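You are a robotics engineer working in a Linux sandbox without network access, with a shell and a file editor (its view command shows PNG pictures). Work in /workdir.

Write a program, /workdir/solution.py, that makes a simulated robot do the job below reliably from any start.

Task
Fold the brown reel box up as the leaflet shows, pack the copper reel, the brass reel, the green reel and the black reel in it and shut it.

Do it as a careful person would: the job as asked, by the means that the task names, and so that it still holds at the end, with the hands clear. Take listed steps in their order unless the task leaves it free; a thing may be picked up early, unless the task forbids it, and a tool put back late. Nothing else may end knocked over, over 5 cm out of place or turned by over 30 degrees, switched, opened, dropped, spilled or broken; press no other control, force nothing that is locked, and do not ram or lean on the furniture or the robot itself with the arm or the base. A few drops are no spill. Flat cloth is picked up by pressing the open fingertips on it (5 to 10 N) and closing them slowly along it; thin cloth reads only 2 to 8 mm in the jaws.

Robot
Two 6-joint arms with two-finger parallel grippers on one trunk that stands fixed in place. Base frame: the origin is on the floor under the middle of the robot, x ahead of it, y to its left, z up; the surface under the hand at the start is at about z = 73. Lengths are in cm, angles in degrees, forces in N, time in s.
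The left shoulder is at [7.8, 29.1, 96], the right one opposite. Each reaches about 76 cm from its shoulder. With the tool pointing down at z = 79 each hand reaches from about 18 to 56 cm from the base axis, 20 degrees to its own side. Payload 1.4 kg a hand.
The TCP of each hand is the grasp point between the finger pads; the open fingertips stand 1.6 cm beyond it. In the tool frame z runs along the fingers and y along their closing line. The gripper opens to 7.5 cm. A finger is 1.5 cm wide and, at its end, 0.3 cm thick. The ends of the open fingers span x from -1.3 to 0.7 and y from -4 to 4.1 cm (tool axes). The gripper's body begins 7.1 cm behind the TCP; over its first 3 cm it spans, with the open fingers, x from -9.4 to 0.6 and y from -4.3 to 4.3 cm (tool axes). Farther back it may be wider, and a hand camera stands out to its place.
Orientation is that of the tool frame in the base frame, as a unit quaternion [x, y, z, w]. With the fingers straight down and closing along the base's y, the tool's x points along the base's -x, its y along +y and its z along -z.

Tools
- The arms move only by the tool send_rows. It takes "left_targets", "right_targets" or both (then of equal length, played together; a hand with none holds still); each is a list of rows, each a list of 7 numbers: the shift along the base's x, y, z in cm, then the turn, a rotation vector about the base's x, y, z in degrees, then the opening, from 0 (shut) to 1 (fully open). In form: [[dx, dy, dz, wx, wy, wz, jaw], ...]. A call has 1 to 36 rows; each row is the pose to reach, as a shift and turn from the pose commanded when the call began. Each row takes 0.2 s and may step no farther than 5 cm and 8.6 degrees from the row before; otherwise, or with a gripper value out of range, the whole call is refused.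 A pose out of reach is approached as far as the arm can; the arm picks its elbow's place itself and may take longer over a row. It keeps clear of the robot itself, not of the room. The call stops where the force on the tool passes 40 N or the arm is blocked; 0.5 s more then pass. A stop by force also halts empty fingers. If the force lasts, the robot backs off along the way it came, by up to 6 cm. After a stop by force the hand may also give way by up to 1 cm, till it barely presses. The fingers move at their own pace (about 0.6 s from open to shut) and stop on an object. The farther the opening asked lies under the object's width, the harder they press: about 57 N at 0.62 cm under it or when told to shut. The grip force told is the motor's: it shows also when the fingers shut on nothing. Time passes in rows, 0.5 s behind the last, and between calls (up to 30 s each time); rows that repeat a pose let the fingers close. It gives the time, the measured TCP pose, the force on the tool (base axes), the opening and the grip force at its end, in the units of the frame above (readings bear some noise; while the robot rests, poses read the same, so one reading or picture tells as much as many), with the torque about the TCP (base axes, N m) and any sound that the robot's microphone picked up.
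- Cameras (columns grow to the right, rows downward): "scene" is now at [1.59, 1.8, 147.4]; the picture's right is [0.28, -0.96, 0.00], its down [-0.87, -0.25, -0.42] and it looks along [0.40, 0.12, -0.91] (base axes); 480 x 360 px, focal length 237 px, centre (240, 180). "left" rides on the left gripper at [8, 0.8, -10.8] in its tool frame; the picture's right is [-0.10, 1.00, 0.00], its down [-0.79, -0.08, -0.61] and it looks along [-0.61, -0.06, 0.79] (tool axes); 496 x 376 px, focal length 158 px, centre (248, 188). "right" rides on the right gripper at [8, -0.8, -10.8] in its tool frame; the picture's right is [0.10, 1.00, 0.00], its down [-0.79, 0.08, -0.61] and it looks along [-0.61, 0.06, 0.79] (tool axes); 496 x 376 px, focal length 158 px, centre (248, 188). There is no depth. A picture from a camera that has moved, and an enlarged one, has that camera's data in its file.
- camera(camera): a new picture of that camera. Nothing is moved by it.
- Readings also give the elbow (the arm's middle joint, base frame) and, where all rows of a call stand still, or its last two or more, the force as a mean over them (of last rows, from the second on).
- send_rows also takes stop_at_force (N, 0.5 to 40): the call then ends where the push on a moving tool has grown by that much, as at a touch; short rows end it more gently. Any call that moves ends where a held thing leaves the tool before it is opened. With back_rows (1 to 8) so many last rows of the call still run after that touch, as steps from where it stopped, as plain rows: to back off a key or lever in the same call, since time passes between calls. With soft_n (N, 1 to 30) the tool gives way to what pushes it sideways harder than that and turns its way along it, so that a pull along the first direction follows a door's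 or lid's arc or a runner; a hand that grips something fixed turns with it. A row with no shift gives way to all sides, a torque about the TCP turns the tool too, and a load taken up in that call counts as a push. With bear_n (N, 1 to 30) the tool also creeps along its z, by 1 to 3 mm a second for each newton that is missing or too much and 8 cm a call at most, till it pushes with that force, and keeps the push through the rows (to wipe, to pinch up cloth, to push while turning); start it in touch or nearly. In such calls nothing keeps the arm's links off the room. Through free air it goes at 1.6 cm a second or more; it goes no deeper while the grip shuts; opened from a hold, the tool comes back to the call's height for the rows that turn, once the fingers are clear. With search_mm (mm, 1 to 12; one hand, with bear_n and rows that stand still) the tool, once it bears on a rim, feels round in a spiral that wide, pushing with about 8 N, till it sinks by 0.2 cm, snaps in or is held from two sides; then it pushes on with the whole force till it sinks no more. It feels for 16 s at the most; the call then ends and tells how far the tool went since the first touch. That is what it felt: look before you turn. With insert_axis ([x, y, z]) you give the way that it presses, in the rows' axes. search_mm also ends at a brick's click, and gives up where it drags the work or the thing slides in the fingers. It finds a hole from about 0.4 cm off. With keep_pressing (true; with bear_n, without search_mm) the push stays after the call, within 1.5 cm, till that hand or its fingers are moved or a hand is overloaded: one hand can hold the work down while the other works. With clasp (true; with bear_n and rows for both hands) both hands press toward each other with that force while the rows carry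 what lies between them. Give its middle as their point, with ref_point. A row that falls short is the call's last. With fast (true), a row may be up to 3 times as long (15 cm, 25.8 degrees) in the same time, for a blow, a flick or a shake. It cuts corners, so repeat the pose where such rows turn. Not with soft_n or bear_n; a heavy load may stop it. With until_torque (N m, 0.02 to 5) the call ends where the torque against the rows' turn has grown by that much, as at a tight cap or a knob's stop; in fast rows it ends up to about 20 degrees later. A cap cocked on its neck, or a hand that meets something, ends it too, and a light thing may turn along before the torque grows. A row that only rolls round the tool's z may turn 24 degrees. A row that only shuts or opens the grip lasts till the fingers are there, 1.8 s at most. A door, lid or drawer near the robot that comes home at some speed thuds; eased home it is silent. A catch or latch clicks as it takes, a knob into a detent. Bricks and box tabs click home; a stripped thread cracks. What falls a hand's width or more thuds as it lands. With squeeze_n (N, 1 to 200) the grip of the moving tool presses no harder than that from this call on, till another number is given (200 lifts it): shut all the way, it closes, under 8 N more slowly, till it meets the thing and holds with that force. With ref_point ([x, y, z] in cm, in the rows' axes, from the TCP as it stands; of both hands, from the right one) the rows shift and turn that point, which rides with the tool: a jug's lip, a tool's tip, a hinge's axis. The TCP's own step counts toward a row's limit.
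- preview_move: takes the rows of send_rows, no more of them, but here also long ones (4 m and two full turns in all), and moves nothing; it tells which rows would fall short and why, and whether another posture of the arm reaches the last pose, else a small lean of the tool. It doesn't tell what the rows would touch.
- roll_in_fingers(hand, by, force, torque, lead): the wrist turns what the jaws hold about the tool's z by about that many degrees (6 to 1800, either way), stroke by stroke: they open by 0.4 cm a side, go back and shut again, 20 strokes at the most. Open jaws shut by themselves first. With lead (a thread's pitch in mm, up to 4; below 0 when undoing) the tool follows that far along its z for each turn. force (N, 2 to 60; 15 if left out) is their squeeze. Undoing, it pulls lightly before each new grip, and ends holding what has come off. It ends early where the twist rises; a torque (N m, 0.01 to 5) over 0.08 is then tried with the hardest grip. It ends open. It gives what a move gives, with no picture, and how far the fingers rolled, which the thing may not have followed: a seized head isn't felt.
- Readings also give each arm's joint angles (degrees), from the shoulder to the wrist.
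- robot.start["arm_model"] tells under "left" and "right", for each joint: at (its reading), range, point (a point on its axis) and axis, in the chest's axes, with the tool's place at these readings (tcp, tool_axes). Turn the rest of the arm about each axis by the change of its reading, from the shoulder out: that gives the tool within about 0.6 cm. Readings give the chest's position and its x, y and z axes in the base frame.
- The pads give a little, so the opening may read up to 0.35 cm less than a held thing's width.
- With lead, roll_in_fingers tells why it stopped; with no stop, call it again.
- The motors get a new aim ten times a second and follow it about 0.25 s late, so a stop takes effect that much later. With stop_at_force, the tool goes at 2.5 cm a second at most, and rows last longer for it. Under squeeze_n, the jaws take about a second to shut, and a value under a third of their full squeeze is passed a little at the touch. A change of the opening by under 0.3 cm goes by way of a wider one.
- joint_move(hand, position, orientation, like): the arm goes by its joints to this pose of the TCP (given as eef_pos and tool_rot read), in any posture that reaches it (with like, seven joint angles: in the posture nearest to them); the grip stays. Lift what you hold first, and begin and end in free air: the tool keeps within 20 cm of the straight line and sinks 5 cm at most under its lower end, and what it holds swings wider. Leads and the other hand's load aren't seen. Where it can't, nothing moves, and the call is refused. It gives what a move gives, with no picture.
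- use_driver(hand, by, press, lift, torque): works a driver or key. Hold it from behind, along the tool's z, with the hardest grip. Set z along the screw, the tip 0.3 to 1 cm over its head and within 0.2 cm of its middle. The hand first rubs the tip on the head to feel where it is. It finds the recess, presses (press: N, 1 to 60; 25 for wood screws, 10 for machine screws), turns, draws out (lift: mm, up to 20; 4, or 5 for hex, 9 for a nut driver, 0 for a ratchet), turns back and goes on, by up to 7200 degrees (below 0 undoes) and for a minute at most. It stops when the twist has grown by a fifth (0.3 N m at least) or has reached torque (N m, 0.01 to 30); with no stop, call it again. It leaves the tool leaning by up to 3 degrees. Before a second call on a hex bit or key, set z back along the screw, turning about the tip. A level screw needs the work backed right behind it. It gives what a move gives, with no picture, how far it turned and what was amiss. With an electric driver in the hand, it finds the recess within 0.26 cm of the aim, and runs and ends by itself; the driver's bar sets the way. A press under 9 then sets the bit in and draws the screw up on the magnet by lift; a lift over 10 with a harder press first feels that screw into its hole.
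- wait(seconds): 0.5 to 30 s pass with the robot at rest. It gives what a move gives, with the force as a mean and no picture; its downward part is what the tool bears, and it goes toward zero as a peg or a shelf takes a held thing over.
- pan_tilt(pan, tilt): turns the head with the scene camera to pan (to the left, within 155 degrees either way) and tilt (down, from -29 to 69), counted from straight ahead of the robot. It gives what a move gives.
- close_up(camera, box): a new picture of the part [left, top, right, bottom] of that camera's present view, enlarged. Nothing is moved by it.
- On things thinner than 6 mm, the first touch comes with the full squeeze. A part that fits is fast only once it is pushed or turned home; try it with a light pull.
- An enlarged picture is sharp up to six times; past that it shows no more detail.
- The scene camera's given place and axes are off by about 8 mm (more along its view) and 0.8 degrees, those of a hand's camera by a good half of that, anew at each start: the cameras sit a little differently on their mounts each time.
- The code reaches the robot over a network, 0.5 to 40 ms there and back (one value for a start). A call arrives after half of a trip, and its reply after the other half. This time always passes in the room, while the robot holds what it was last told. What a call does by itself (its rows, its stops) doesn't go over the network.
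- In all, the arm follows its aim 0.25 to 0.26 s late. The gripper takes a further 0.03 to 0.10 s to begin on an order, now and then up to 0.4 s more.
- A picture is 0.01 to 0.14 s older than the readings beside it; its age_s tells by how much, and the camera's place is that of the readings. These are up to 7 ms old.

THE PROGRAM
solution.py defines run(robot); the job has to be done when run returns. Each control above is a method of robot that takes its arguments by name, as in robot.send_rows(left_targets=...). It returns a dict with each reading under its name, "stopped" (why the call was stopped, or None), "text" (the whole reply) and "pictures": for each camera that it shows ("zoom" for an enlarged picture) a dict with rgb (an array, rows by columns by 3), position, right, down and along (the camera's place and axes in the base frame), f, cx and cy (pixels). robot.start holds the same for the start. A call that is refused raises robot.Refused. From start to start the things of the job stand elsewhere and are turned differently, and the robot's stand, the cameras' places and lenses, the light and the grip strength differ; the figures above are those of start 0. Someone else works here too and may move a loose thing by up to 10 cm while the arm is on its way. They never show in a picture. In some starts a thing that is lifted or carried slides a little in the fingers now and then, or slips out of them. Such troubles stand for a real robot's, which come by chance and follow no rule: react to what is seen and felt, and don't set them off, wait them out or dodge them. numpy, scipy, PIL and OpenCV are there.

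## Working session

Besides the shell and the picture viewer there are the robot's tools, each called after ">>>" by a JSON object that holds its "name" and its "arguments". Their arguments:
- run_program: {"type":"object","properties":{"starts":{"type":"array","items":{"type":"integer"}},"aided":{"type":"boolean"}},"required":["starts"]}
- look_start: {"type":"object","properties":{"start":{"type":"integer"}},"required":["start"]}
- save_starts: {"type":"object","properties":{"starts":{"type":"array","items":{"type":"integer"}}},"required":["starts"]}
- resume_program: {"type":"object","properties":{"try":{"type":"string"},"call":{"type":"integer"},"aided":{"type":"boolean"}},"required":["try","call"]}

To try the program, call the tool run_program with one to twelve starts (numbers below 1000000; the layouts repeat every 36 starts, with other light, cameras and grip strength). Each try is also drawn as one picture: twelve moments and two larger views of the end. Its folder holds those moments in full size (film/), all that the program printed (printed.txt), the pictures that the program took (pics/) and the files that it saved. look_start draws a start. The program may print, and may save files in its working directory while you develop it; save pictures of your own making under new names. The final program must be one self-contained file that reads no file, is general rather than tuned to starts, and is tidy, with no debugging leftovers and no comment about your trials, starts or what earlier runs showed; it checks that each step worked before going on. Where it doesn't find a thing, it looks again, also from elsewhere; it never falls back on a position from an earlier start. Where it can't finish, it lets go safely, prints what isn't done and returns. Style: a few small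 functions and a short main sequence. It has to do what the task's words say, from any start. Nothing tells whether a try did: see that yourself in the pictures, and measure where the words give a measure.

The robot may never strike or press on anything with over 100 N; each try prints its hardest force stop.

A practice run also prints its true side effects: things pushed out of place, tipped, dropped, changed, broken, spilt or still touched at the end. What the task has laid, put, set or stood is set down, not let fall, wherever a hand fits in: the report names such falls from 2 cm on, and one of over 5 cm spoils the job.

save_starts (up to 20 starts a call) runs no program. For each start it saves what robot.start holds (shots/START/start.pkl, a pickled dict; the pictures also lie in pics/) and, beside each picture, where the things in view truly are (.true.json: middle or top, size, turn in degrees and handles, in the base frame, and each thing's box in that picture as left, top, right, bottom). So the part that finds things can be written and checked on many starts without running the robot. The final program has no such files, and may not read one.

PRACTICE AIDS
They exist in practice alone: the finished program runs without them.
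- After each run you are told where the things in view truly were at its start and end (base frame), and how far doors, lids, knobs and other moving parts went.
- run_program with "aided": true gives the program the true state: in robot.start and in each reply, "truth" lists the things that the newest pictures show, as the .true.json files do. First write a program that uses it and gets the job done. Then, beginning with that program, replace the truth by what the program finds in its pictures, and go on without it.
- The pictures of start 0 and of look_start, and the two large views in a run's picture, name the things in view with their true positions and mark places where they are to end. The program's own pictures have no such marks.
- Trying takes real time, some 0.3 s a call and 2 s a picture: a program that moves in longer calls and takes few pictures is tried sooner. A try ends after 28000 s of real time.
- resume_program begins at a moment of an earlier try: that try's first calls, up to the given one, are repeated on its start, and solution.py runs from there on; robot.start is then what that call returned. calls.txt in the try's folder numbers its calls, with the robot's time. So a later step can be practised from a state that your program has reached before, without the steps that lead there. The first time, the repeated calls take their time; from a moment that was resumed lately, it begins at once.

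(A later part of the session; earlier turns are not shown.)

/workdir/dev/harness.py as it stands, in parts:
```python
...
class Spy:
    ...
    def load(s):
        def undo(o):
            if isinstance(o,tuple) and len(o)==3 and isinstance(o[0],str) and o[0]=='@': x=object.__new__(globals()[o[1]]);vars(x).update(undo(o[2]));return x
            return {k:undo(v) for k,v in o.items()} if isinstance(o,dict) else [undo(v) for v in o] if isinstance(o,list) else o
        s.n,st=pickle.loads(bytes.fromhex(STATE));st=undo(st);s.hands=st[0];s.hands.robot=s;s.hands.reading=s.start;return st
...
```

```bash
cd /workdir && cat sim.py loc/u1.py loc/u2.py tools/ed.py tools/last.sh tools/mont.py
```

```text
"""Own stand-in model of robot + blank, for designing strokes."""
import mujoco,numpy as np,cv2,pickle,re
from scipy.spatial import ConvexHull
from scipy.spatial.transform import Rotation as Rot
src=open('/workdir/exp/lib1.py').read();G={'np':np,'Rot':Rot}
exec(src[src.index('SH='):src.index('KP=')],G);Kin,MODEL,SH=G['Kin'],G['MODEL'],G['SH']
def rect(a,b,v,w=None): w=w or v;return [(a,-v),(a,v),(b,w),(b,-w)]
mir=lambda P,su=1,sv=1:[(u*su,v*sv) for u,v in P]
EAR=[(6.32,9.5),(6.32,14),(10.3,14),(12.25,12.97),(12.25,9.5)]
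WING=[(12.45,8.7),(12.65,9.6),(13.15,10.3),(13.95,11.05),(15.5,12.1),(17.3,12.97),(21.8,12.97),(23.5,8.7)]
PAN={'B':(None,(0,0),None,rect(-6.67,6.64,9.15),0),'FW':('B',(-6.67,0),(0,1),rect(-6.67,-11.78,9.2),18.3),'WT':('FW',(-11.78,0),(0,1),rect(-11.78,-12.45,8.8),17.6),'IW':('WT',(-12.45,0),(0,1),rect(-12.45,-17.3,8.8,8.5),17.6),
 'BW':('B',(6.64,0),(0,-1),rect(6.64,11.76,9.15),18.3),'LID':('BW',(11.76,0),(0,-1),rect(11.76,24.05,8.7),17.4),'FL':('LID',(24.05,0),(0,-1),rect(24.05,28.45,8.2,7),16.4)}
for s,c in((1,'L'),(-1,'R')):
    PAN[c+'S']=('B',(0,9.15*s),(s,0),mir([(-6.32,9.15),(6.32,9.15),(6.32,14.25),(-6.32,14.25)],1,s),12.6)
    PAN[c+'F']=(c+'S',(-6.32,11.7*s),(0,1),mir(EAR,-1,s),4.5);PAN[c+'B']=(c+'S',(6.32,11.7*s),(0,-1),mir(EAR,1,s),4.5)
    PAN[c+'W']=('LID',(18,8.7*s),(s,0),mir(WING,1,s),11)
f=lambda v:' '.join(f'{x:.5f}' for x in np.ravel(v));m_=lambda v:f(np.array(v,float)/100)
KP=np.array([80,80,80,10,10,10.]);REELS=['copper','green','brass','black']
def build(rng,mu_card,var):
    meshes=[]
    def mesh(n,V,extra): meshes.append(f'<mesh name="{n}" vertex="{m_(V)}"/>');return f'<geom name="{n}" type="mesh" mesh="{n}" {extra}/>'
    def panel(n):
        par,c,ax,P,L=PAN[n];c0=PAN[par][1] if par else (0,0)
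        j=f'<joint name="{n}" axis="{ax[0]} {ax[1]} 0" armature="1e-4" damping="{4e-4*L}" frictionloss="{3e-4*L}"/>' if par else '<freejoint name="B"/>'
        return f'<body name="{n}" gravcomp=".9" pos="{m_([c[0]-c0[0],c[1]-c0[1],0])}">{j}'+mesh(n,[(u-c[0],v-c[1],z) for u,v in P for z in(-.145,.145)],f'density="1500" friction="{mu_card}"')+''.join(panel(k) for k in PAN if PAN[k][0]==n)+'</body>'
    def arm(h):
        K=Kin(MODEL[h]);x='';last=np.zeros(3);a=h[0];lag=.8*np.radians([.45,1,.7,.5,.9,.5])*np.exp(rng.normal(0,.25*var,6));T=lambda V:np.array(V,float)@K.R.T+K.p-K.pt[5]
        col=f'contype="{2 if a=="l" else 4}" conaffinity="{5 if a=="l" else 3}"';hard=col+' friction=".7"';q=f(Rot.from_matrix(K.R).as_quat()[[3,0,1,2]])
        for i in range(6):
            x+=f'<body name="{a}{i}" gravcomp="1" pos="{m_(K.pt[i]-last)}"><inertial pos="0 0 0" mass="{[.3,1,1,.6,.4,.6][i]}" diaginertia=".001 .001 .001"/><joint name="{a}{i}" axis="{f(K.ax[i])}" armature="{[.05,.05,.05,.005,.005,.005][i]}" damping="{[6,6,6,.8,.8,.8][i]}" frictionloss="{KP[i]*lag[i]}"/>';last=K.pt[i]
            if i in(1,2): x+=f'<geom name="{a}_link{i}" type="capsule" size=".033" fromto="0 0 0 {m_(K.pt[i+1]-last)}" {hard}/>'
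            if i==3: x+=f'<geom name="{a}_m5" type="cylinder" size=".032" fromto="{m_(K.pt[4]-last-K.ax[4])} {m_(K.pt[4]-last+4.5*K.ax[4])}" {hard}/>'
        x+=f'<geom name="{a}_body" type="box" size=".05 .044 .01" pos="{m_(T([-4.4,0,-8]))}" quat="{q}" {hard}/><geom name="{a}_motor" type="cylinder" size=".031" fromto="{m_(T([[-4.4,0,-9],[-4.4,0,-20]]))}" {hard}/>'
        x+=f'<geom name="{a}_cam" type="sphere" size=".014" pos="{m_(T([8.5,.8 if a=="l" else -.8,-11.3]))}" {hard}/><geom name="{a}_stalk" type="capsule" size=".004" fromto="{m_(T([[8,0,-11],[-2,0,-11]]))}" {hard}/>'
        for s,n in((1,'p'),(-1,'n')):
            sec=lambda z,x0,t,t0=None:[(.6,0,z),(.6,s*t,z),(x0,0,z),(x0,s*(t0 or t),z)]
            x+=f'<body name="{a}{n}" gravcomp="1"><inertial pos="0 0 0" mass=".05" diaginertia="1e-4 1e-4 1e-4"/><joint name="{a}{n}" type="slide" axis="{f(K.R[:,1]*s)}" range="0 .0375" armature=".5" damping="60" solreflimit=".004 1"/>'
            x+=''.join(f'<geom name="{a}_tip{n}.{i}" type="sphere" size=".0015" pos="{m_(T([u,s*.09,z]))}" contype="8" conaffinity="1" friction="1" priority="1" solref=".004 1" solimp=".99 .999 .001"/>' for i,(u,z) in enumerate([(.4,1.05),(-1,1.05),(.4,.1),(-1.5,.1)]))
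            x+=mesh(f'{a}_tip{n}',T(sec(1.6,-.9,.25)+sec(-1,-3.6,.8)),col+' friction="1"')+mesh(f'{a}_fin{n}',T(sec(-1,-3.6,.8)+sec(-5.5,-8.6,2.8,1.5)+sec(-7,-9.4,2.8,1.5)),col+' friction="1"')+'</body>'
        return x+'</body>'*6
    body=panel('B')+arm('left')+arm('right')+''.join(f'<body name="{n}"><freejoint name="{n}"/><geom name="{n}" type="cylinder" size=".024 .01" mass=".05" friction=".5"/></body>' for n in REELS)
    return mujoco.MjModel.from_xml_string(f'''<mujoco><compiler angle="radian"/><option timestep=".002" integrator="implicitfast" cone="elliptic" impratio="20" iterations="60"><flag multiccd="enable"/></option>
<default><geom solref=".006 1" solimp=".97 .995 .001"/></default><asset>{''.join(meshes)}</asset><worldbody><geom name="table" type="plane" size="1 1 .1" pos="0 0 .73" friction=".5"/><geom name="plate" type="box" size=".15 .45 .01" pos=".005 0 .86" conaffinity="0"/>{body}</worldbody>
<equality><joint joint1="lp" joint2="ln" solref=".004 1"/><joint joint1="rp" joint2="rn" solref=".004 1"/></equality><actuator>{''.join(f'<position joint="{a}{i}" kp="{KP[i]}"/>' for a in 'lr' for i in range(6))}{''.join(f'<position joint="{a}p" kp="36000" forcerange="-114 114"/>' for a in 'lr')}</actuator></mujoco>''')
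class Sim:
    class Refused(Exception): pass
    def __init__(s,box=(36,0,0),seed=0,var=0,rest={},mu_card=.45,reels=None):
        rng=s.rng=np.random.default_rng(seed);m=s.m=build(rng,mu_card,var);d=s.d=mujoco.MjData(m);s.d2=mujoco.MjData(m);s.K={h:Kin(MODEL[h]) for h in MODEL}
        s.names=[k for k in PAN if k!='B'];s.ja=np.array([m.joint(k).qposadr[0] for k in s.names]);s.ji=np.array([m.joint(k).id for k in s.names])
        s.My=np.array([PAN[k][4] for k in s.names])*.0145*np.exp(rng.normal(0,.1*var));s.rest=np.array([rest.get(k,0.) for k in s.names],float);s.top=s.rest.copy();s.locked=False
        d.joint('B').qpos=[box[0]/100,box[1]/100,.73146,np.cos(np.radians(box[2])/2),0,0,np.sin(np.radians(box[2])/2)];d.qpos[s.ja]=np.radians(s.rest)
        if rest.get('IW',0)>80:
            s.locked=True
            for k in('LS','RS','LF','RF'): d.joint(k).qpos=np.pi/2
        for n,p in zip(REELS,reels or [(30,-45),(45,-45),(30,45),(45,45)]): d.joint(n).qpos=[p[0]/100,p[1]/100,.743,1,0,0,0]
        s.qa={h:m.joint(h[0]+'0').qposadr[0]+np.arange(6) for h in MODEL};s.off={h:np.radians(rng.normal(0,var,6)*[.15,.15,.2,.3,.35,.5]) for h in MODEL};s.q={};s.jaw={h:1. for h in MODEL}
        for h,y in(('left',30),('right',-30)):
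            K=s.K[h];s.q[h]=K.ik(np.array([30,y,90.]),np.diag([-1.,1,-1]),K.at);d.qpos[s.qa[h]]=s.q[h]-K.at+s.off[h];d.joint(h[0]+'p').qpos=d.joint(h[0]+'n').qpos=.0375
        s.gn=[m.geom(i).name.split('.')[0] for i in range(m.ngeom)];s.touch={};s.film=[];s.gap=(99,);s.peak=0;s.step(.3);s.start=dict(s.read(),arm_model=MODEL,**{'chest position':[0,0,96]})
    def meas(s,h): return s.d.qpos[s.qa[h]]+s.K[h].at-s.off[h]
    def wrench(s,h): q=s.meas(h);return -np.linalg.lstsq(s.K[h].fk(q)[2].T,KP*(s.q[h]-q),rcond=1e-3)[0]
    def step(s,T,to={},jaw={}):
        m,d=s.m,s.d;n=max(1,round(T/.02));q0=dict(s.q);j0=dict(s.jaw);w=np.zeros(6)
        for i in range(1,n+1):
            for k,h in enumerate(MODEL):
                if h in to: s.q[h]=q0[h]+(to[h]-q0[h])*i/n
                if h in jaw: s.jaw[h]=jaw[h]
                d.ctrl[6*k:6*k+6]=s.q[h]-s.K[h].at+s.off[h];d.ctrl[12+k]+=np.clip(s.jaw[h]*.0375-.003*(s.jaw[h]==0)-d.ctrl[12+k],-.00125,.00125) if d.time else .0375
            th=np.degrees(d.qpos[s.ja]);s.rest=np.maximum(s.rest,np.minimum(.57*th-7,th-12));s.rest+=np.maximum(0,np.minimum(.667*th-8,th-12)-s.rest)*.02/5;s.top=np.maximum(s.top,s.rest)
            s.rest=np.minimum(s.rest,s.top+.65*(th-s.top+10))
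            k=s.My/np.radians(12+.65*s.top);r=s.rest.copy()
            tab=d.body('B').xmat.reshape(3,3).T@(d.body('IW').xpos+d.body('IW').xmat.reshape(3,3)@[-.0515,0,0]-d.body('B').xpos)*100
            if tab[0]<-5.7 and abs(tab[2])<.3 and th[0]>80 and not s.locked: s.locked=True;s.touch['CLICK']=1
            if s.locked: k[:3]=20;r[:3]=90
            m.jnt_stiffness[s.ji]=k;m.qpos_spring[s.ja]=np.radians(r);mujoco.mj_step(m,d,10)
            if i%3==0:
                now={}
                for c,(a,b) in enumerate(d.contact.geom):
                    a,b=sorted((s.gn[a],s.gn[b]))
                    if 'table' in(a,b) and '_' not in a+b: continue
                    mujoco.mj_contactForce(m,d,c,w);now[a+':'+b]=now.get(a+':'+b,0)+w[0]
                for a,v in now.items(): s.touch[a]=max(s.touch.get(a,0),v)
    def angles(s): return dict(zip(s.names,np.degrees(s.d.qpos[s.ja])))
    def read(s,stopped=None,text=''):
        d=s.d;r={'stopped':stopped,'text':stopped or text or 'time_s','time_s':d.time,'pictures':{}}
        for k,h in enumerate(MODEL):
            q=s.meas(h);p,R,_=s.K[h].fk(q);w=s.wrench(h)
            r.update({h+'_eef_pos':p,h+'_tool_rot':Rot.from_matrix(R).as_quat(),h+'_force':w[:3],h+'_torque':w[3:],h+'_gripper_width':d.joint(h[0]+'p').qpos[0]*200,h+'_finger_force':max(0,-d.actuator_force[12+k]/2),h+'_joint angles':np.insert(np.degrees(q),2,0)})
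        A=s.angles();r['truth']=[{'name':'brown reel box','centre':d.body('B').xpos*100,'yaw':np.degrees(np.arctan2(-d.body('B').xmat[1],d.body('B').xmat[4]))-90,'tilt':round(np.degrees(np.arccos(min(1,d.body('B').xmat[8]))))}]+[{'name':'brown reel box '+n,'now':A[k],'pivot':d.body(k).xpos*100} for n,k in SH.items()]+[{'name':n+' reel','centre':list(d.body(n).xpos*100)} for n in REELS]
        return r
    def guard(s):
        s.d2.qpos[:]=s.d.qpos
        for h in MODEL: s.d2.qpos[s.qa[h]]=s.q[h]-s.K[h].at
        mujoco.mj_kinematics(s.m,s.d2);L,R=[[i for i,n in enumerate(s.gn) if n.startswith(a)] for a in('l_','r_')];X=s.d2.geom_xpos;rb=s.m.geom_rbound
        s.gap=min([s.gap]+[(100*mujoco.mj_geomDistance(s.m,s.d2,a,b,.05,None) or 9,s.gn[a],s.gn[b]) for a,b in [(a,b) for a in L for b in R if np.linalg.norm(X[a]-X[b])<rb[a]+rb[b]+.03]+[(a,1) for a in L+R if X[a][0]-rb[a]<.19 and X[a][2]-rb[a]<.9]])
    def send_rows(s,left_targets=None,right_targets=None,squeeze_n=None,**kw):
        W={h:t for h,t in(('left',left_targets),('right',right_targets)) if t};c={h:s.K[h].fk(s.q[h])[:2] for h in W};stopped=None
        for k,h in enumerate(MODEL):
            if h in W and squeeze_n: s.m.actuator_forcerange[12+k,0]=-2*min(57,squeeze_n)
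        for rows in zip(*W.values()):
            s.step(.2,{h:np.clip(s.K[h].ik(c[h][0]+r[:3],Rot.from_rotvec(r[3:6],degrees=True).as_matrix()@c[h][1],s.q[h]),*s.K[h].lim.T) for h,r in zip(W,rows)},{h:r[6] for h,r in zip(W,rows)});s.guard()
            F=max(np.linalg.norm(np.linalg.lstsq(s.K[h].fk(s.meas(h))[2].T,s.d.qfrc_constraint[s.qa[h]-1],rcond=1e-3)[0][:3]) for h in W);s.peak=max(s.peak,F)
            if F>45:
                stopped='stopped: the force passed its limit'
                for h in W: s.q[h]=s.meas(h)
                break
        s.step(.4);return s.read(stopped)
    def joint_move(s,hand,position,orientation,like=None):
        s.step(.3,{hand:s.K[hand].ik(np.array(position),Rot.from_quat(orientation).as_matrix(),s.q[hand])});return s.read()
    def wait(s,seconds): s.step(seconds);return s.read()
    def pan_tilt(s,**k): return s.read()
    def camera(s,camera): return dict(s.read(),pictures={camera:None})
    def note(s,tag):
        s.film.append((tag,s.d.qpos.copy()));t=' '.join(f'{k}={v:.0f}' for k,v in s.touch.items() if v>.5)+(f' GAP{s.gap[0]:.1f},{s.gap[1]},{s.gap[2]}' if s.gap[0]<2 else '');s.touch={};s.gap=(99,);return t
    def draw(s,qpos,az,el,W=400,span=36,at=(2,0,5)):
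        m,d=s.m,s.d2;d.qpos[:]=qpos;mujoco.mj_kinematics(m,d);H=W*3//4;im=np.full((H,W,3),235,'u1');Z=np.full((H,W),-1e9)
        e=Rot.from_euler('ZY',[az,-el],degrees=True).as_matrix();V=np.array([e[:,1],-e[:,2],e[:,0]]);c=np.r_[d.body('B').xpos[:2]*100,73]+at;a=np.arange(12)*np.pi/6;ring=np.c_[np.cos(a),np.sin(a),0*a]
        for i,n in enumerate(s.gn):
            t,z=m.geom_type[i],m.geom_size[i]
            if t==0 or n=='plate' or "link" in n or (t==2 and z[0]<.002): continue
            if t==7: k=m.geom_dataid[i];P=m.mesh_vert[m.mesh_vertadr[k]:][:m.mesh_vertnum[k]]
            elif t==6: P=np.array([(x,y,w) for x in(-1,1) for y in(-1,1) for w in(-1,1)])*z
            else: P=np.r_[ring*z[0]+[0,0,z[1] or z[0]],ring*z[0]-[0,0,z[1] or z[0]]]
            Q=((P@d.geom_xmat[i].reshape(3,3).T+d.geom_xpos[i])*100-c)@V.T*W/span+[W/2,H/2,0];hl=ConvexHull(Q)
            col=np.array((200,120,90) if n[:2]=='l_' else (110,110,110) if n[:2]=='r_' else (60,200,60) if n in REELS else (90,140,250) if n in('LF','RF','LB','RB','LW','RW') else (80,220,230) if n in('IW','FL') else (130,190,225))
            for tri,eq in zip(hl.simplices,hl.equations):
                if eq[2]<.02: continue
                mk=np.zeros((H,W),'u1');cv2.fillConvexPoly(mk,np.round(Q[tri,:2]*8).astype('i4'),1,8,3);y,x=np.nonzero(mk);z=np.minimum(-(eq[0]*x+eq[1]*y+eq[3])/eq[2],Q[tri,2].max());k=z>Z[y,x]
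                Z[y[k],x[k]]=z[k];im[y[k],x[k]]=col*(.6+.4*eq[:3]@[.35,-.65,.67])
        im[(abs(cv2.Laplacian(np.maximum(Z,-500),-1))>3)]//=2;return im
    def sheet(s,pat='',views=((-150,30),),cols=4,W=400,**k):
        ims=[]
        for tag,q in s.film:
            if re.search(pat,tag):
                for v in views: ims.append(s.draw(q,*v,W=W,**k));cv2.putText(ims[-1],tag,(3,14),0,.5,(0,0,200),1)
        while len(ims)%cols: ims.append(ims[0]*0)
        cv2.imwrite('/workdir/pics/m.png',np.vstack([np.hstack(ims[i:i+cols]) for i in range(0,len(ims),cols)]))
def program(quiet=False,edit=()):
    """the solution's sources, wired to the stand-in"""
    import glob
    t=''.join(open(f).read() for f in sorted(glob.glob('/workdir/src/*.py')))
    for a,b in edit: assert a in t,a;t=t.replace(a,b)
    g={'LOCAL':1,'QUIET':quiet};exec(compile(t+open('/workdir/dev/harness.py').read(),'sol','exec'),g);g['SAG']*=0;g['Hands'].anchor=lambda *a:None
    def wire(S): spy=g['Spy'](S);spy.hands=g['Hands'](spy);return spy,spy.hands
    g['wire']=wire;return g
import sys,time;sys.path.insert(0,'/workdir');from sim import *
globals().update(program());t=time.time()
S=Sim((33,0,0));spy,H=wire(S)
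for h in(1,-1):
    start_side(H,spy.box(),h);raise_side(H,spy.box(),h)
    for e in(-1,1): fold_ear(H,spy.box(),h,e)
    H.move_both({-h:[H.eased(-h),H.eased(-h,back=8)],h:[H.eased(h,rise=3),spy.box().key([0,h*16,10])]})
spy.stage('x');roll_front(H,spy.box());print(time.time()-t)
S.sheet('roll_front',[(-115,20)],span=45,at=(2,0,10))
import sys,time;sys.path.insert(0,'/workdir');from sim import *
globals().update(program());t=time.time()
S=Sim((33,0,0),rest=dict(LS=83,RS=83,LF=78,RF=77,LB=88,RB=88));spy,H=wire(S)
roll_front(H,spy.box());box=spy.box();spy.split=int(sys.argv[1]);S.film=[]
raise_back(H,box);let_go(H,-1,3.5,6);H.move(-1,box.key([0,-18,13],tool(90,-6,-45)));fold_wing(H,box,-1);H.move(-1,box.key([9,-12,24],tool(90,0,-40)));fold_flap(H,box);let_go(H,1,3,8);fold_wing(H,box,1);let_go(H,-1,4,6,-.5)
S.sheet('raise|crease|let',[(-140,20)],span=45,at=(2,0,10))
def ed(f,*pairs):
    f='/workdir/'+f;s=open(f).read()
    for a,b in zip(pairs[::2],pairs[1::2]):
        assert a in s,('missing',a);s=s.replace(a,b)
    open(f,'w').write(s)
def fn(f,name,text):
    """replace (or append) a top-level def/class"""
    import re
    f='/workdir/'+f;s=open(f).read();m=re.search(r'^(def|class) %s\b.*?(?=^\S|\Z)'%name,s,re.S|re.M);text=text.strip('\n')+'\n' if text else ''
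    s=s[:m.start()]+text+('\n\n' if m.end()<len(s) and text else '')+s[m.end():] if m else s.rstrip('\n')+'\n\n\n'+text
    open(f,'w').write(s)
#!/bin/bash
ls -d /workdir/runs/* | sort -t/ -k4 -n | tail -1
import sys,glob,cv2,numpy as np,subprocess,os
# usage: mont.py [run|last] [pattern] [cols] [width] [slice]
a=sys.argv[1:]+[None]*5
run=subprocess.check_output('/workdir/tools/last.sh').decode().strip() if a[0] in(None,'last') else glob.glob(f'/workdir/runs/{int(a[0]):03d}_*')[0]
fs=[f for f in sorted(glob.glob(run+'/'+(a[1] or 'pics/*.png'))) if '/000_' not in f]
if a[4]: fs=eval('fs[%s]'%a[4]) if ':' in a[4] else [fs[int(i)] for i in a[4].split(',')]
cols=int(a[2] or 3);w=int(a[3] or 480);h=w*3//4
ims=[]
for f in fs:
    im=cv2.resize(cv2.imread(f),(w,h),interpolation=cv2.INTER_CUBIC if w>496 else cv2.INTER_AREA);cv2.putText(im,os.path.basename(f)[:-4],(3,14),0,.45,(0,255,255),1);ims.append(im)
while len(ims)%cols: ims.append(ims[0]*0)
cv2.imwrite('/workdir/pics/m.png',np.vstack([np.hstack(ims[i:i+cols]) for i in range(0,len(ims),cols)]))
```

View /workdir/start0/pics/000_scene.png

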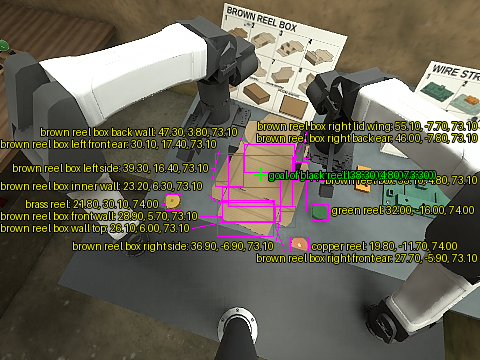

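```bash
cd /workdir && ls shots/0 shots/0/pics && python3 -c "
import json
d=json.load(open('shots/0/pics/000_scene.true.json'))
for t in (d if isinstance(d,list) else d['things']): print(json.dumps(t)[:420])
"; cat exp/e7.py; grep -n "def drag" -A14 exp/*.py | head -40; ls runs | tail -5; nproc
```

```text
shots/0:
pics
start.pkl

shots/0/pics:
000_left.json
000_left.png
000_left.true.json
000_right.json
000_right.png
000_right.true.json
000_scene.json
000_scene.png
000_scene.true.json
{"name": "brown reel box", "centre": [38.1, 4.8, 73.1], "size": [18.3, 13.3, 0.3], "yaw": -96.0, "tilt": 0, "foot_top_z": [73.0, 73.3], "box": [228, 155, 292, 206]}
{"name": "copper reel", "centre": [19.8, -11.7, 74.0], "size": [4.8, 4.8, 2.0], "yaw": -4.0, "tilt": 0, "foot_top_z": [73.0, 75.0], "box": [290, 237, 308, 251]}
{"name": "brown reel box inside", "top": [38.3, 4.8, 73.3], "size": [15.6, 9.6], "yaw": -96.0}
{"name": "brass reel", "centre": [21.8, 30.1, 74.0], "size": [4.8, 4.8, 2.0], "yaw": -62.0, "tilt": 0, "foot_top_z": [73.0, 75.0], "box": [165, 194, 181, 210]}
{"name": "green reel", "centre": [32.0, -16.0, 74.0], "size": [4.8, 4.8, 2.0], "yaw": -86.0, "tilt": 0, "foot_top_z": [73.0, 75.0], "box": [311, 204, 328, 220]}
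{"name": "black reel", "centre": [53.9, 26.8, 74.0], "size": [4.8, 4.8, 2.0], "yaw": -71.0, "tilt": 0, "foot_top_z": [73.0, 75.0]}
{"name": "brown reel box right side", "centre": [36.9, -6.9, 73.1], "moves": "turns", "axis": [-0.99, 0.1, 0.0], "pivot": [37.2, -4.3, 73.1], "now": 0.0, "shut_open": [90.0, 0.0], "box": [280, 174, 306, 211]}
{"name": "brown reel box right front ear", "centre": [27.7, -5.9, 73.1], "handles": [[25.5, -5.2, 73.1]], "moves": "turns", "axis": [0.1, 0.99, 0.0], "pivot": [30.6, -6.3, 73.1], "now": -0.0, "shut_open": [90.0, 0.0], "box": [275, 206, 295, 227]}
{"name": "brown reel box right back ear", "centre": [46.0, -7.8, 73.1], "handles": [[48.3, -7.6, 73.1]], "moves": "turns", "axis": [-0.1, -0.99, 0.0], "pivot": [43.2, -7.6, 73.1], "now": 0.0, "shut_open": [90.0, 0.0], "box": [293, 162, 309, 178]}
{"name": "brown reel box front wall", "centre": [28.9, 5.7, 73.1], "moves": "turns", "axis": [0.1, 0.99, 0.0], "pivot": [31.5, 5.5, 73.1], "now": -0.0, "shut_open": [90.0, 0.0], "box": [222, 187, 280, 221]}
{"name": "brown reel box left front ear", "centre": [30.1, 17.4, 73.1], "handles": [[27.8, 16.6, 73.1]], "moves": "turns", "axis": [0.1, 0.99, 0.0], "pivot": [33.0, 17.1, 73.1], "now": -0.0, "shut_open": [90.0, 0.0], "box": [211, 181, 228, 201]}
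{"name": "brown reel box wall top", "centre": [26.1, 6.0, 73.1], "moves": "turns", "axis": [0.1, 0.99, 0.0], "pivot": [26.4, 6.0, 73.1], "now": -0.0, "shut_open": [90.0, 0.0], "box": [222, 200, 274, 222]}
{"name": "brown reel box inner wall", "centre": [23.2, 6.3, 73.1], "handles": [[21.5, 6.5, 73.1]], "moves": "turns", "axis": [0.1, 0.99, 0.0], "pivot": [25.7, 6.1, 73.1], "now": -0.0, "shut_open": [90.0, 0.0], "box": [217, 202, 273, 236]}
{"name": "brown reel box left side", "centre": [39.3, 16.4, 73.1], "moves": "turns", "axis": [0.99, -0.1, 0.0], "pivot": [39.1, 13.9, 73.1], "now": 0.0, "shut_open": [90.0, 0.0], "box": [215, 153, 243, 186]}
{"name": "brown reel box back wall", "centre": [47.3, 3.8, 73.1], "moves": "turns", "axis": [-0.1, -0.99, 0.0], "pivot": [44.7, 4.1, 73.1], "now": -0.0, "shut_open": [90.0, 0.0], "box": [244, 144, 294, 172]}
{"name": "brown reel box right lid wing", "centre": [55.1, -7.7, 73.1], "handles": [[56.2, -9.4, 73.1]], "moves": "turns", "axis": [-0.99, 0.1, 0.0], "pivot": [55.1, -5.7, 73.1], "now": 0.0, "shut_open": [90.0, 0.0], "box": [303, 145, 309, 158]}
def run(robot):
    b=Bot(robot);h=1
    S=lambda n,z,Fn=0,Fz=0:b.at([-1,h*(9.15+n),z],ori(0,-5,h*12),0,0,[0,-h*Fn,Fz])
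    A=lambda a,r=3.9,F=4:S(r*cs(a)[0]+.5*cs(a)[1],.15+r*cs(a)[1],F*cs(a)[1],F*cs(a)[0])
    for a,F,t in[(150,10,1),(160,15,1),(165,22,1),(165,22,6)]:
        b.go({h:[A(115,F=2),A(140,F=5),A(a,4.3,F=F)]},step=1.2,tag='fold');dwell(b,t);b.state(f'dwell {t}')
        b.go({h:[A(140,F=3),A(100,F=0),S(3,4)]},tag='off')
025_start0
026_start0
027_start0
028_start0
029_start0
2
```

```bash
cd /workdir && cat tools/cal.py tools/cal2.py tools/top.py; ls pics; cat exp/e4.py
```

```text
import pickle,sys,glob,numpy as np,cv2
from scipy.spatial.transform import Rotation as Rot
from scipy.optimize import least_squares
from scipy.ndimage import map_coordinates
np.set_printoptions(precision=2,suppress=True,linewidth=200)
half=[(-17.3,0),(-17.3,3.2),(-17.6,3.5),(-17.6,6.45),(-17.3,6.85),(-17.3,8.5),(-12.45,8.8),(-11.78,8.8),(-11.78,9.2),(-12.25,9.5),(-12.25,12.97),(-10.3,14),(-6.32,14),(-6.32,14.25),(6.32,14.25),(6.32,14),(10.3,14),(12.25,12.97),(12.25,9.5),(12.65,9.6),(13.15,10.3),(13.95,11.05),(15.5,12.1),(17.3,12.97),(21.8,12.97),(23.5,8.75),(24.05,8.7),(24.05,8.2),(28.45,7),(28.45,0)]
O=np.array(half+[(u,-v) for u,v in half[::-1]])
P=[];D=[]
for a,b in zip(O[:-1],O[1:]):
    L=np.linalg.norm(b-a)
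    if L<1: continue
    n=int(L/.5)
    for t in (np.arange(n)+.5)/n: P.append([*(a+(b-a)*t),.3]);D.append([*(b-a)/L,0])
P=np.array(P);D=np.array(D);N=np.cross([0,0,1],D)
ex=lambda v:Rot.from_rotvec(v).as_matrix()
def fit(p,o,B):
    im=p['rgb'].astype(float);c=(im[...,0]-im[...,2]);br=im.mean(2)
    C0=np.array(p['position']);R0=Rot.from_matrix(np.array([p['right'],p['down'],p['along']]).T).as_matrix()
    W=P@B.T+o;Nw=N@B.T;W[((C0-W)*Nw).sum(1)>0,2]-=.3
    def pr(x,W):
        d=(W-C0-x[:3])@ex(x[3:])@R0;return np.array([p['cx'],p['cy']])+p['f']*d[:,:2]/np.maximum(d[:,2:],.1)
    x=np.zeros(6)
    for rad in (25,12,5,3):
        a=pr(x,W);t=pr(x,W+.1*D@B.T)-a;n=t[:,::-1]*[1,-1];n/=np.linalg.norm(n,axis=1)[:,None]+1e-9;n*=np.sign((n*(pr(x,W+.1*Nw)-a)).sum(1))[:,None]
        s=np.arange(-rad-3,rad+3.1,.5);Q=a[:,None]+n[:,None]*s[:,None]-.5
        v=map_coordinates(c,[Q[...,1],Q[...,0]],order=1,cval=np.nan);bb=map_coordinates(br,[Q[...,1],Q[...,0]],order=1)
        g=np.nan_to_num(v[:,:-4]-v[:,4:])[:,4:-4];k=g.argmax(1);i=np.arange(len(k));ok=(g[i,k]>15)&(bb[i,k+11]>60)
        w=np.maximum(g-.5*g[i,k][:,None],0)*(abs(np.arange(g.shape[1])-k[:,None])<5);m=a+n*((w*s[6:-6]).sum(1)/(w.sum(1)+1e-9))[:,None]
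        r=least_squares(lambda x:np.r_[((pr(x,W[ok])-m[ok])*n[ok]).sum(1),x[:3]*.3,x[3:]*3],x,loss='cauchy',f_scale=rad/6);x=r.x
    cov=np.linalg.inv(r.jac.T@r.jac)
    return C0,R0,C0+x[:3],ex(x[3:])@R0,ok.sum(),np.median(abs(r.fun)),np.sqrt(np.diag(cov))[:3].max()
if __name__=='__main__':
  for run in sys.argv[1:]:
    out=pickle.load(open(glob.glob(f'/workdir/runs/{run}*')[0]+'/cal.pkl','rb'));o,a=out[0][2];o=np.r_[o[:2],73];B=ex([0,0,np.radians(a)]);res=[]
    for e in out:
        C0,R0,C,R,n,md,sd=fit(e[1],o,B);dR=R@R0.T
        if e[0]=='zoom': print('scene',C-C0,np.degrees(Rot.from_matrix(dR).as_rotvec()),n,round(md,2));continue
        p,Rt=e[3];tip=p+Rt@[0,0,1.6];dt=C+dR@(tip-C0)-tip;res.append((e[0],e[2],dt,dR,e[6],e[7],sd))
        print(e[0],np.degrees(e[2]).round().astype(int),'dtip',dt,'rot(tool)',np.degrees(Rt.T@Rot.from_matrix(dR).as_rotvec()).round(1),n,round(md,2),round(sd,2))
    pickle.dump(res,open(f'/tmp/cal{run}.pkl','wb'))
import os,sys,glob;os.chdir('/tmp');exec(open('/workdir/exp/lib1.py').read())
import cv2
run=sys.argv[1];res=pickle.load(open(f'/tmp/cal{run}.pkl','rb'))
out=pickle.load(open(glob.glob(f'/workdir/runs/{run}*')[0]+'/cal.pkl','rb'))
for h in(-1,1):
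    K=Kin(MODEL[HAND[h]]);rows=[r for r in res if r[0]==h][:12]
    for name in('joints+mount',):
        A=[];y=[];W=[]
        for _,q,dt,dR,slip,F,sd in rows:
            p,R,J=K.fk(q);Jd=J*np.r_[[100*np.pi/180]*3,1,1,1][:,None];M=np.kron(np.eye(2),R)
            g=J.T@np.r_[0,0,-1,np.cross(R@[-4,0,-11],[0,0,-1])/100]
            A.append({'tool+z':np.c_[M,[0,0,1,0,0,0]],'joints+mount':np.c_[Jd,M],'joints+mount+grav':np.c_[Jd,M,Jd[:,1:5]*g[1:5]*5]}[name]);y.append(np.r_[dt,np.degrees(rv(dR))]-Jd@(g*[0,1.2,1.5,4,6,0]));W.append(np.r_[1,1,1,.4,.4,.4]/max(sd,.12))
        A=np.vstack(A);y=np.hstack(y);W=np.hstack(W);n=A.shape[1];pr=np.ones(n)*.5
        if n>7: pr[6:12]=2.5
        x=np.linalg.lstsq(np.r_[A*W[:,None],np.diag(pr)],np.r_[y*W,np.zeros(n)],rcond=None)[0]
        print(h,name,x,'res',np.sqrt(((A@x-y).reshape(-1,6)**2).mean(0)))
import pickle,numpy as np,cv2,json,glob,sys
sys.path.insert(0,'/workdir/tools');from cal import O
S=3.2;X,Y=np.meshgrid(np.arange(90,5,-1/S),np.arange(45,-55,-1/S),indexing='ij');ims=[]
for s in range(36):
    p=pickle.load(open(f'/workdir/shots/{s}/start.pkl','rb'))['pictures']['scene'];d=np.stack([X,Y,X*0+73],-1)-p['position'];z=d@p['along']
    im=cv2.remap(p['rgb'][...,::-1].copy(),(p['cx']+p['f']*(d@p['right'])/z-.5).astype('f4'),(p['cy']+p['f']*(d@p['down'])/z-.5).astype('f4'),cv2.INTER_CUBIC)
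    for x in(20,60,70,80): cv2.line(im,(0,int((90-x)*S)),(400,int((90-x)*S)),(0,0,255) if x==70 else (255,120,0),1)
    cv2.putText(im,str(s),(3,16),0,.6,(0,255,255),2);ims.append(im)
cv2.imwrite('/workdir/pics/m.png',np.vstack([np.hstack(ims[i:i+6]) for i in range(0,36,6)]))
blank.png
grip.png
leaf.png
m.png
ov0.png
ov1.png
ov2.png
rect.png
def run(robot):
    b=Bot(robot);b.begin();out=[('zoom',b.zoom((5,0,0),75),b.truebox(),None)]
    rng=np.random.default_rng(1)
    for h in (-1,1):
        for u,v,z,yaw,lu,lv,gap in [(0,12,6,0,0,0,7.5),(0,12,2,0,0,10,0),(0,12,2,0,0,-15,4),(0,12,3,0,0,35,0),(-10,10,4,0,0,0,0),(-8,0,4,-90,0,0,7.5),(0,0,4,-45,0,15,0),(8,0,4,-90,-15,0,0),(8,8,4,0,-25,0,0),(0,-5,4,0,0,25,0),(-5,0,12,40,0,0,0),(0,12,2,0,0,10,0)]:
            b.go({h:b.at([u,h*v,z],ori(h*yaw,lu,h*lv),gap),-h:b.park(-h)},step=4.5,turn=7.5)
            p=b.cam(HAND[h]);out.append((h,p,joints(b.r,HAND[h]),b.pose(h),b.r[HAND[h]+'_gripper_width'],b.q[h].copy(),b.slip[h].copy(),b.r[HAND[h]+'_force']))
        for F in [(0,0,-4),(0,0,-25),(0,8,-25),(0,-8,-25)]:
            b.go({h:[b.at([0,h*15.5,0],ori(),0,0,F)]*3},step=1)
            p=b.cam(HAND[h]);out.append((h,p,joints(b.r,HAND[h]),b.pose(h),b.r[HAND[h]+'_gripper_width'],b.q[h].copy(),b.slip[h].copy(),b.r[HAND[h]+'_force']))
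        b.go({h:b.at([0,h*15.5,6])})
    pickle.dump(out,open('cal.pkl','wb'))
    b.call('pan_tilt',pan=120,tilt=0);b.cam()
```

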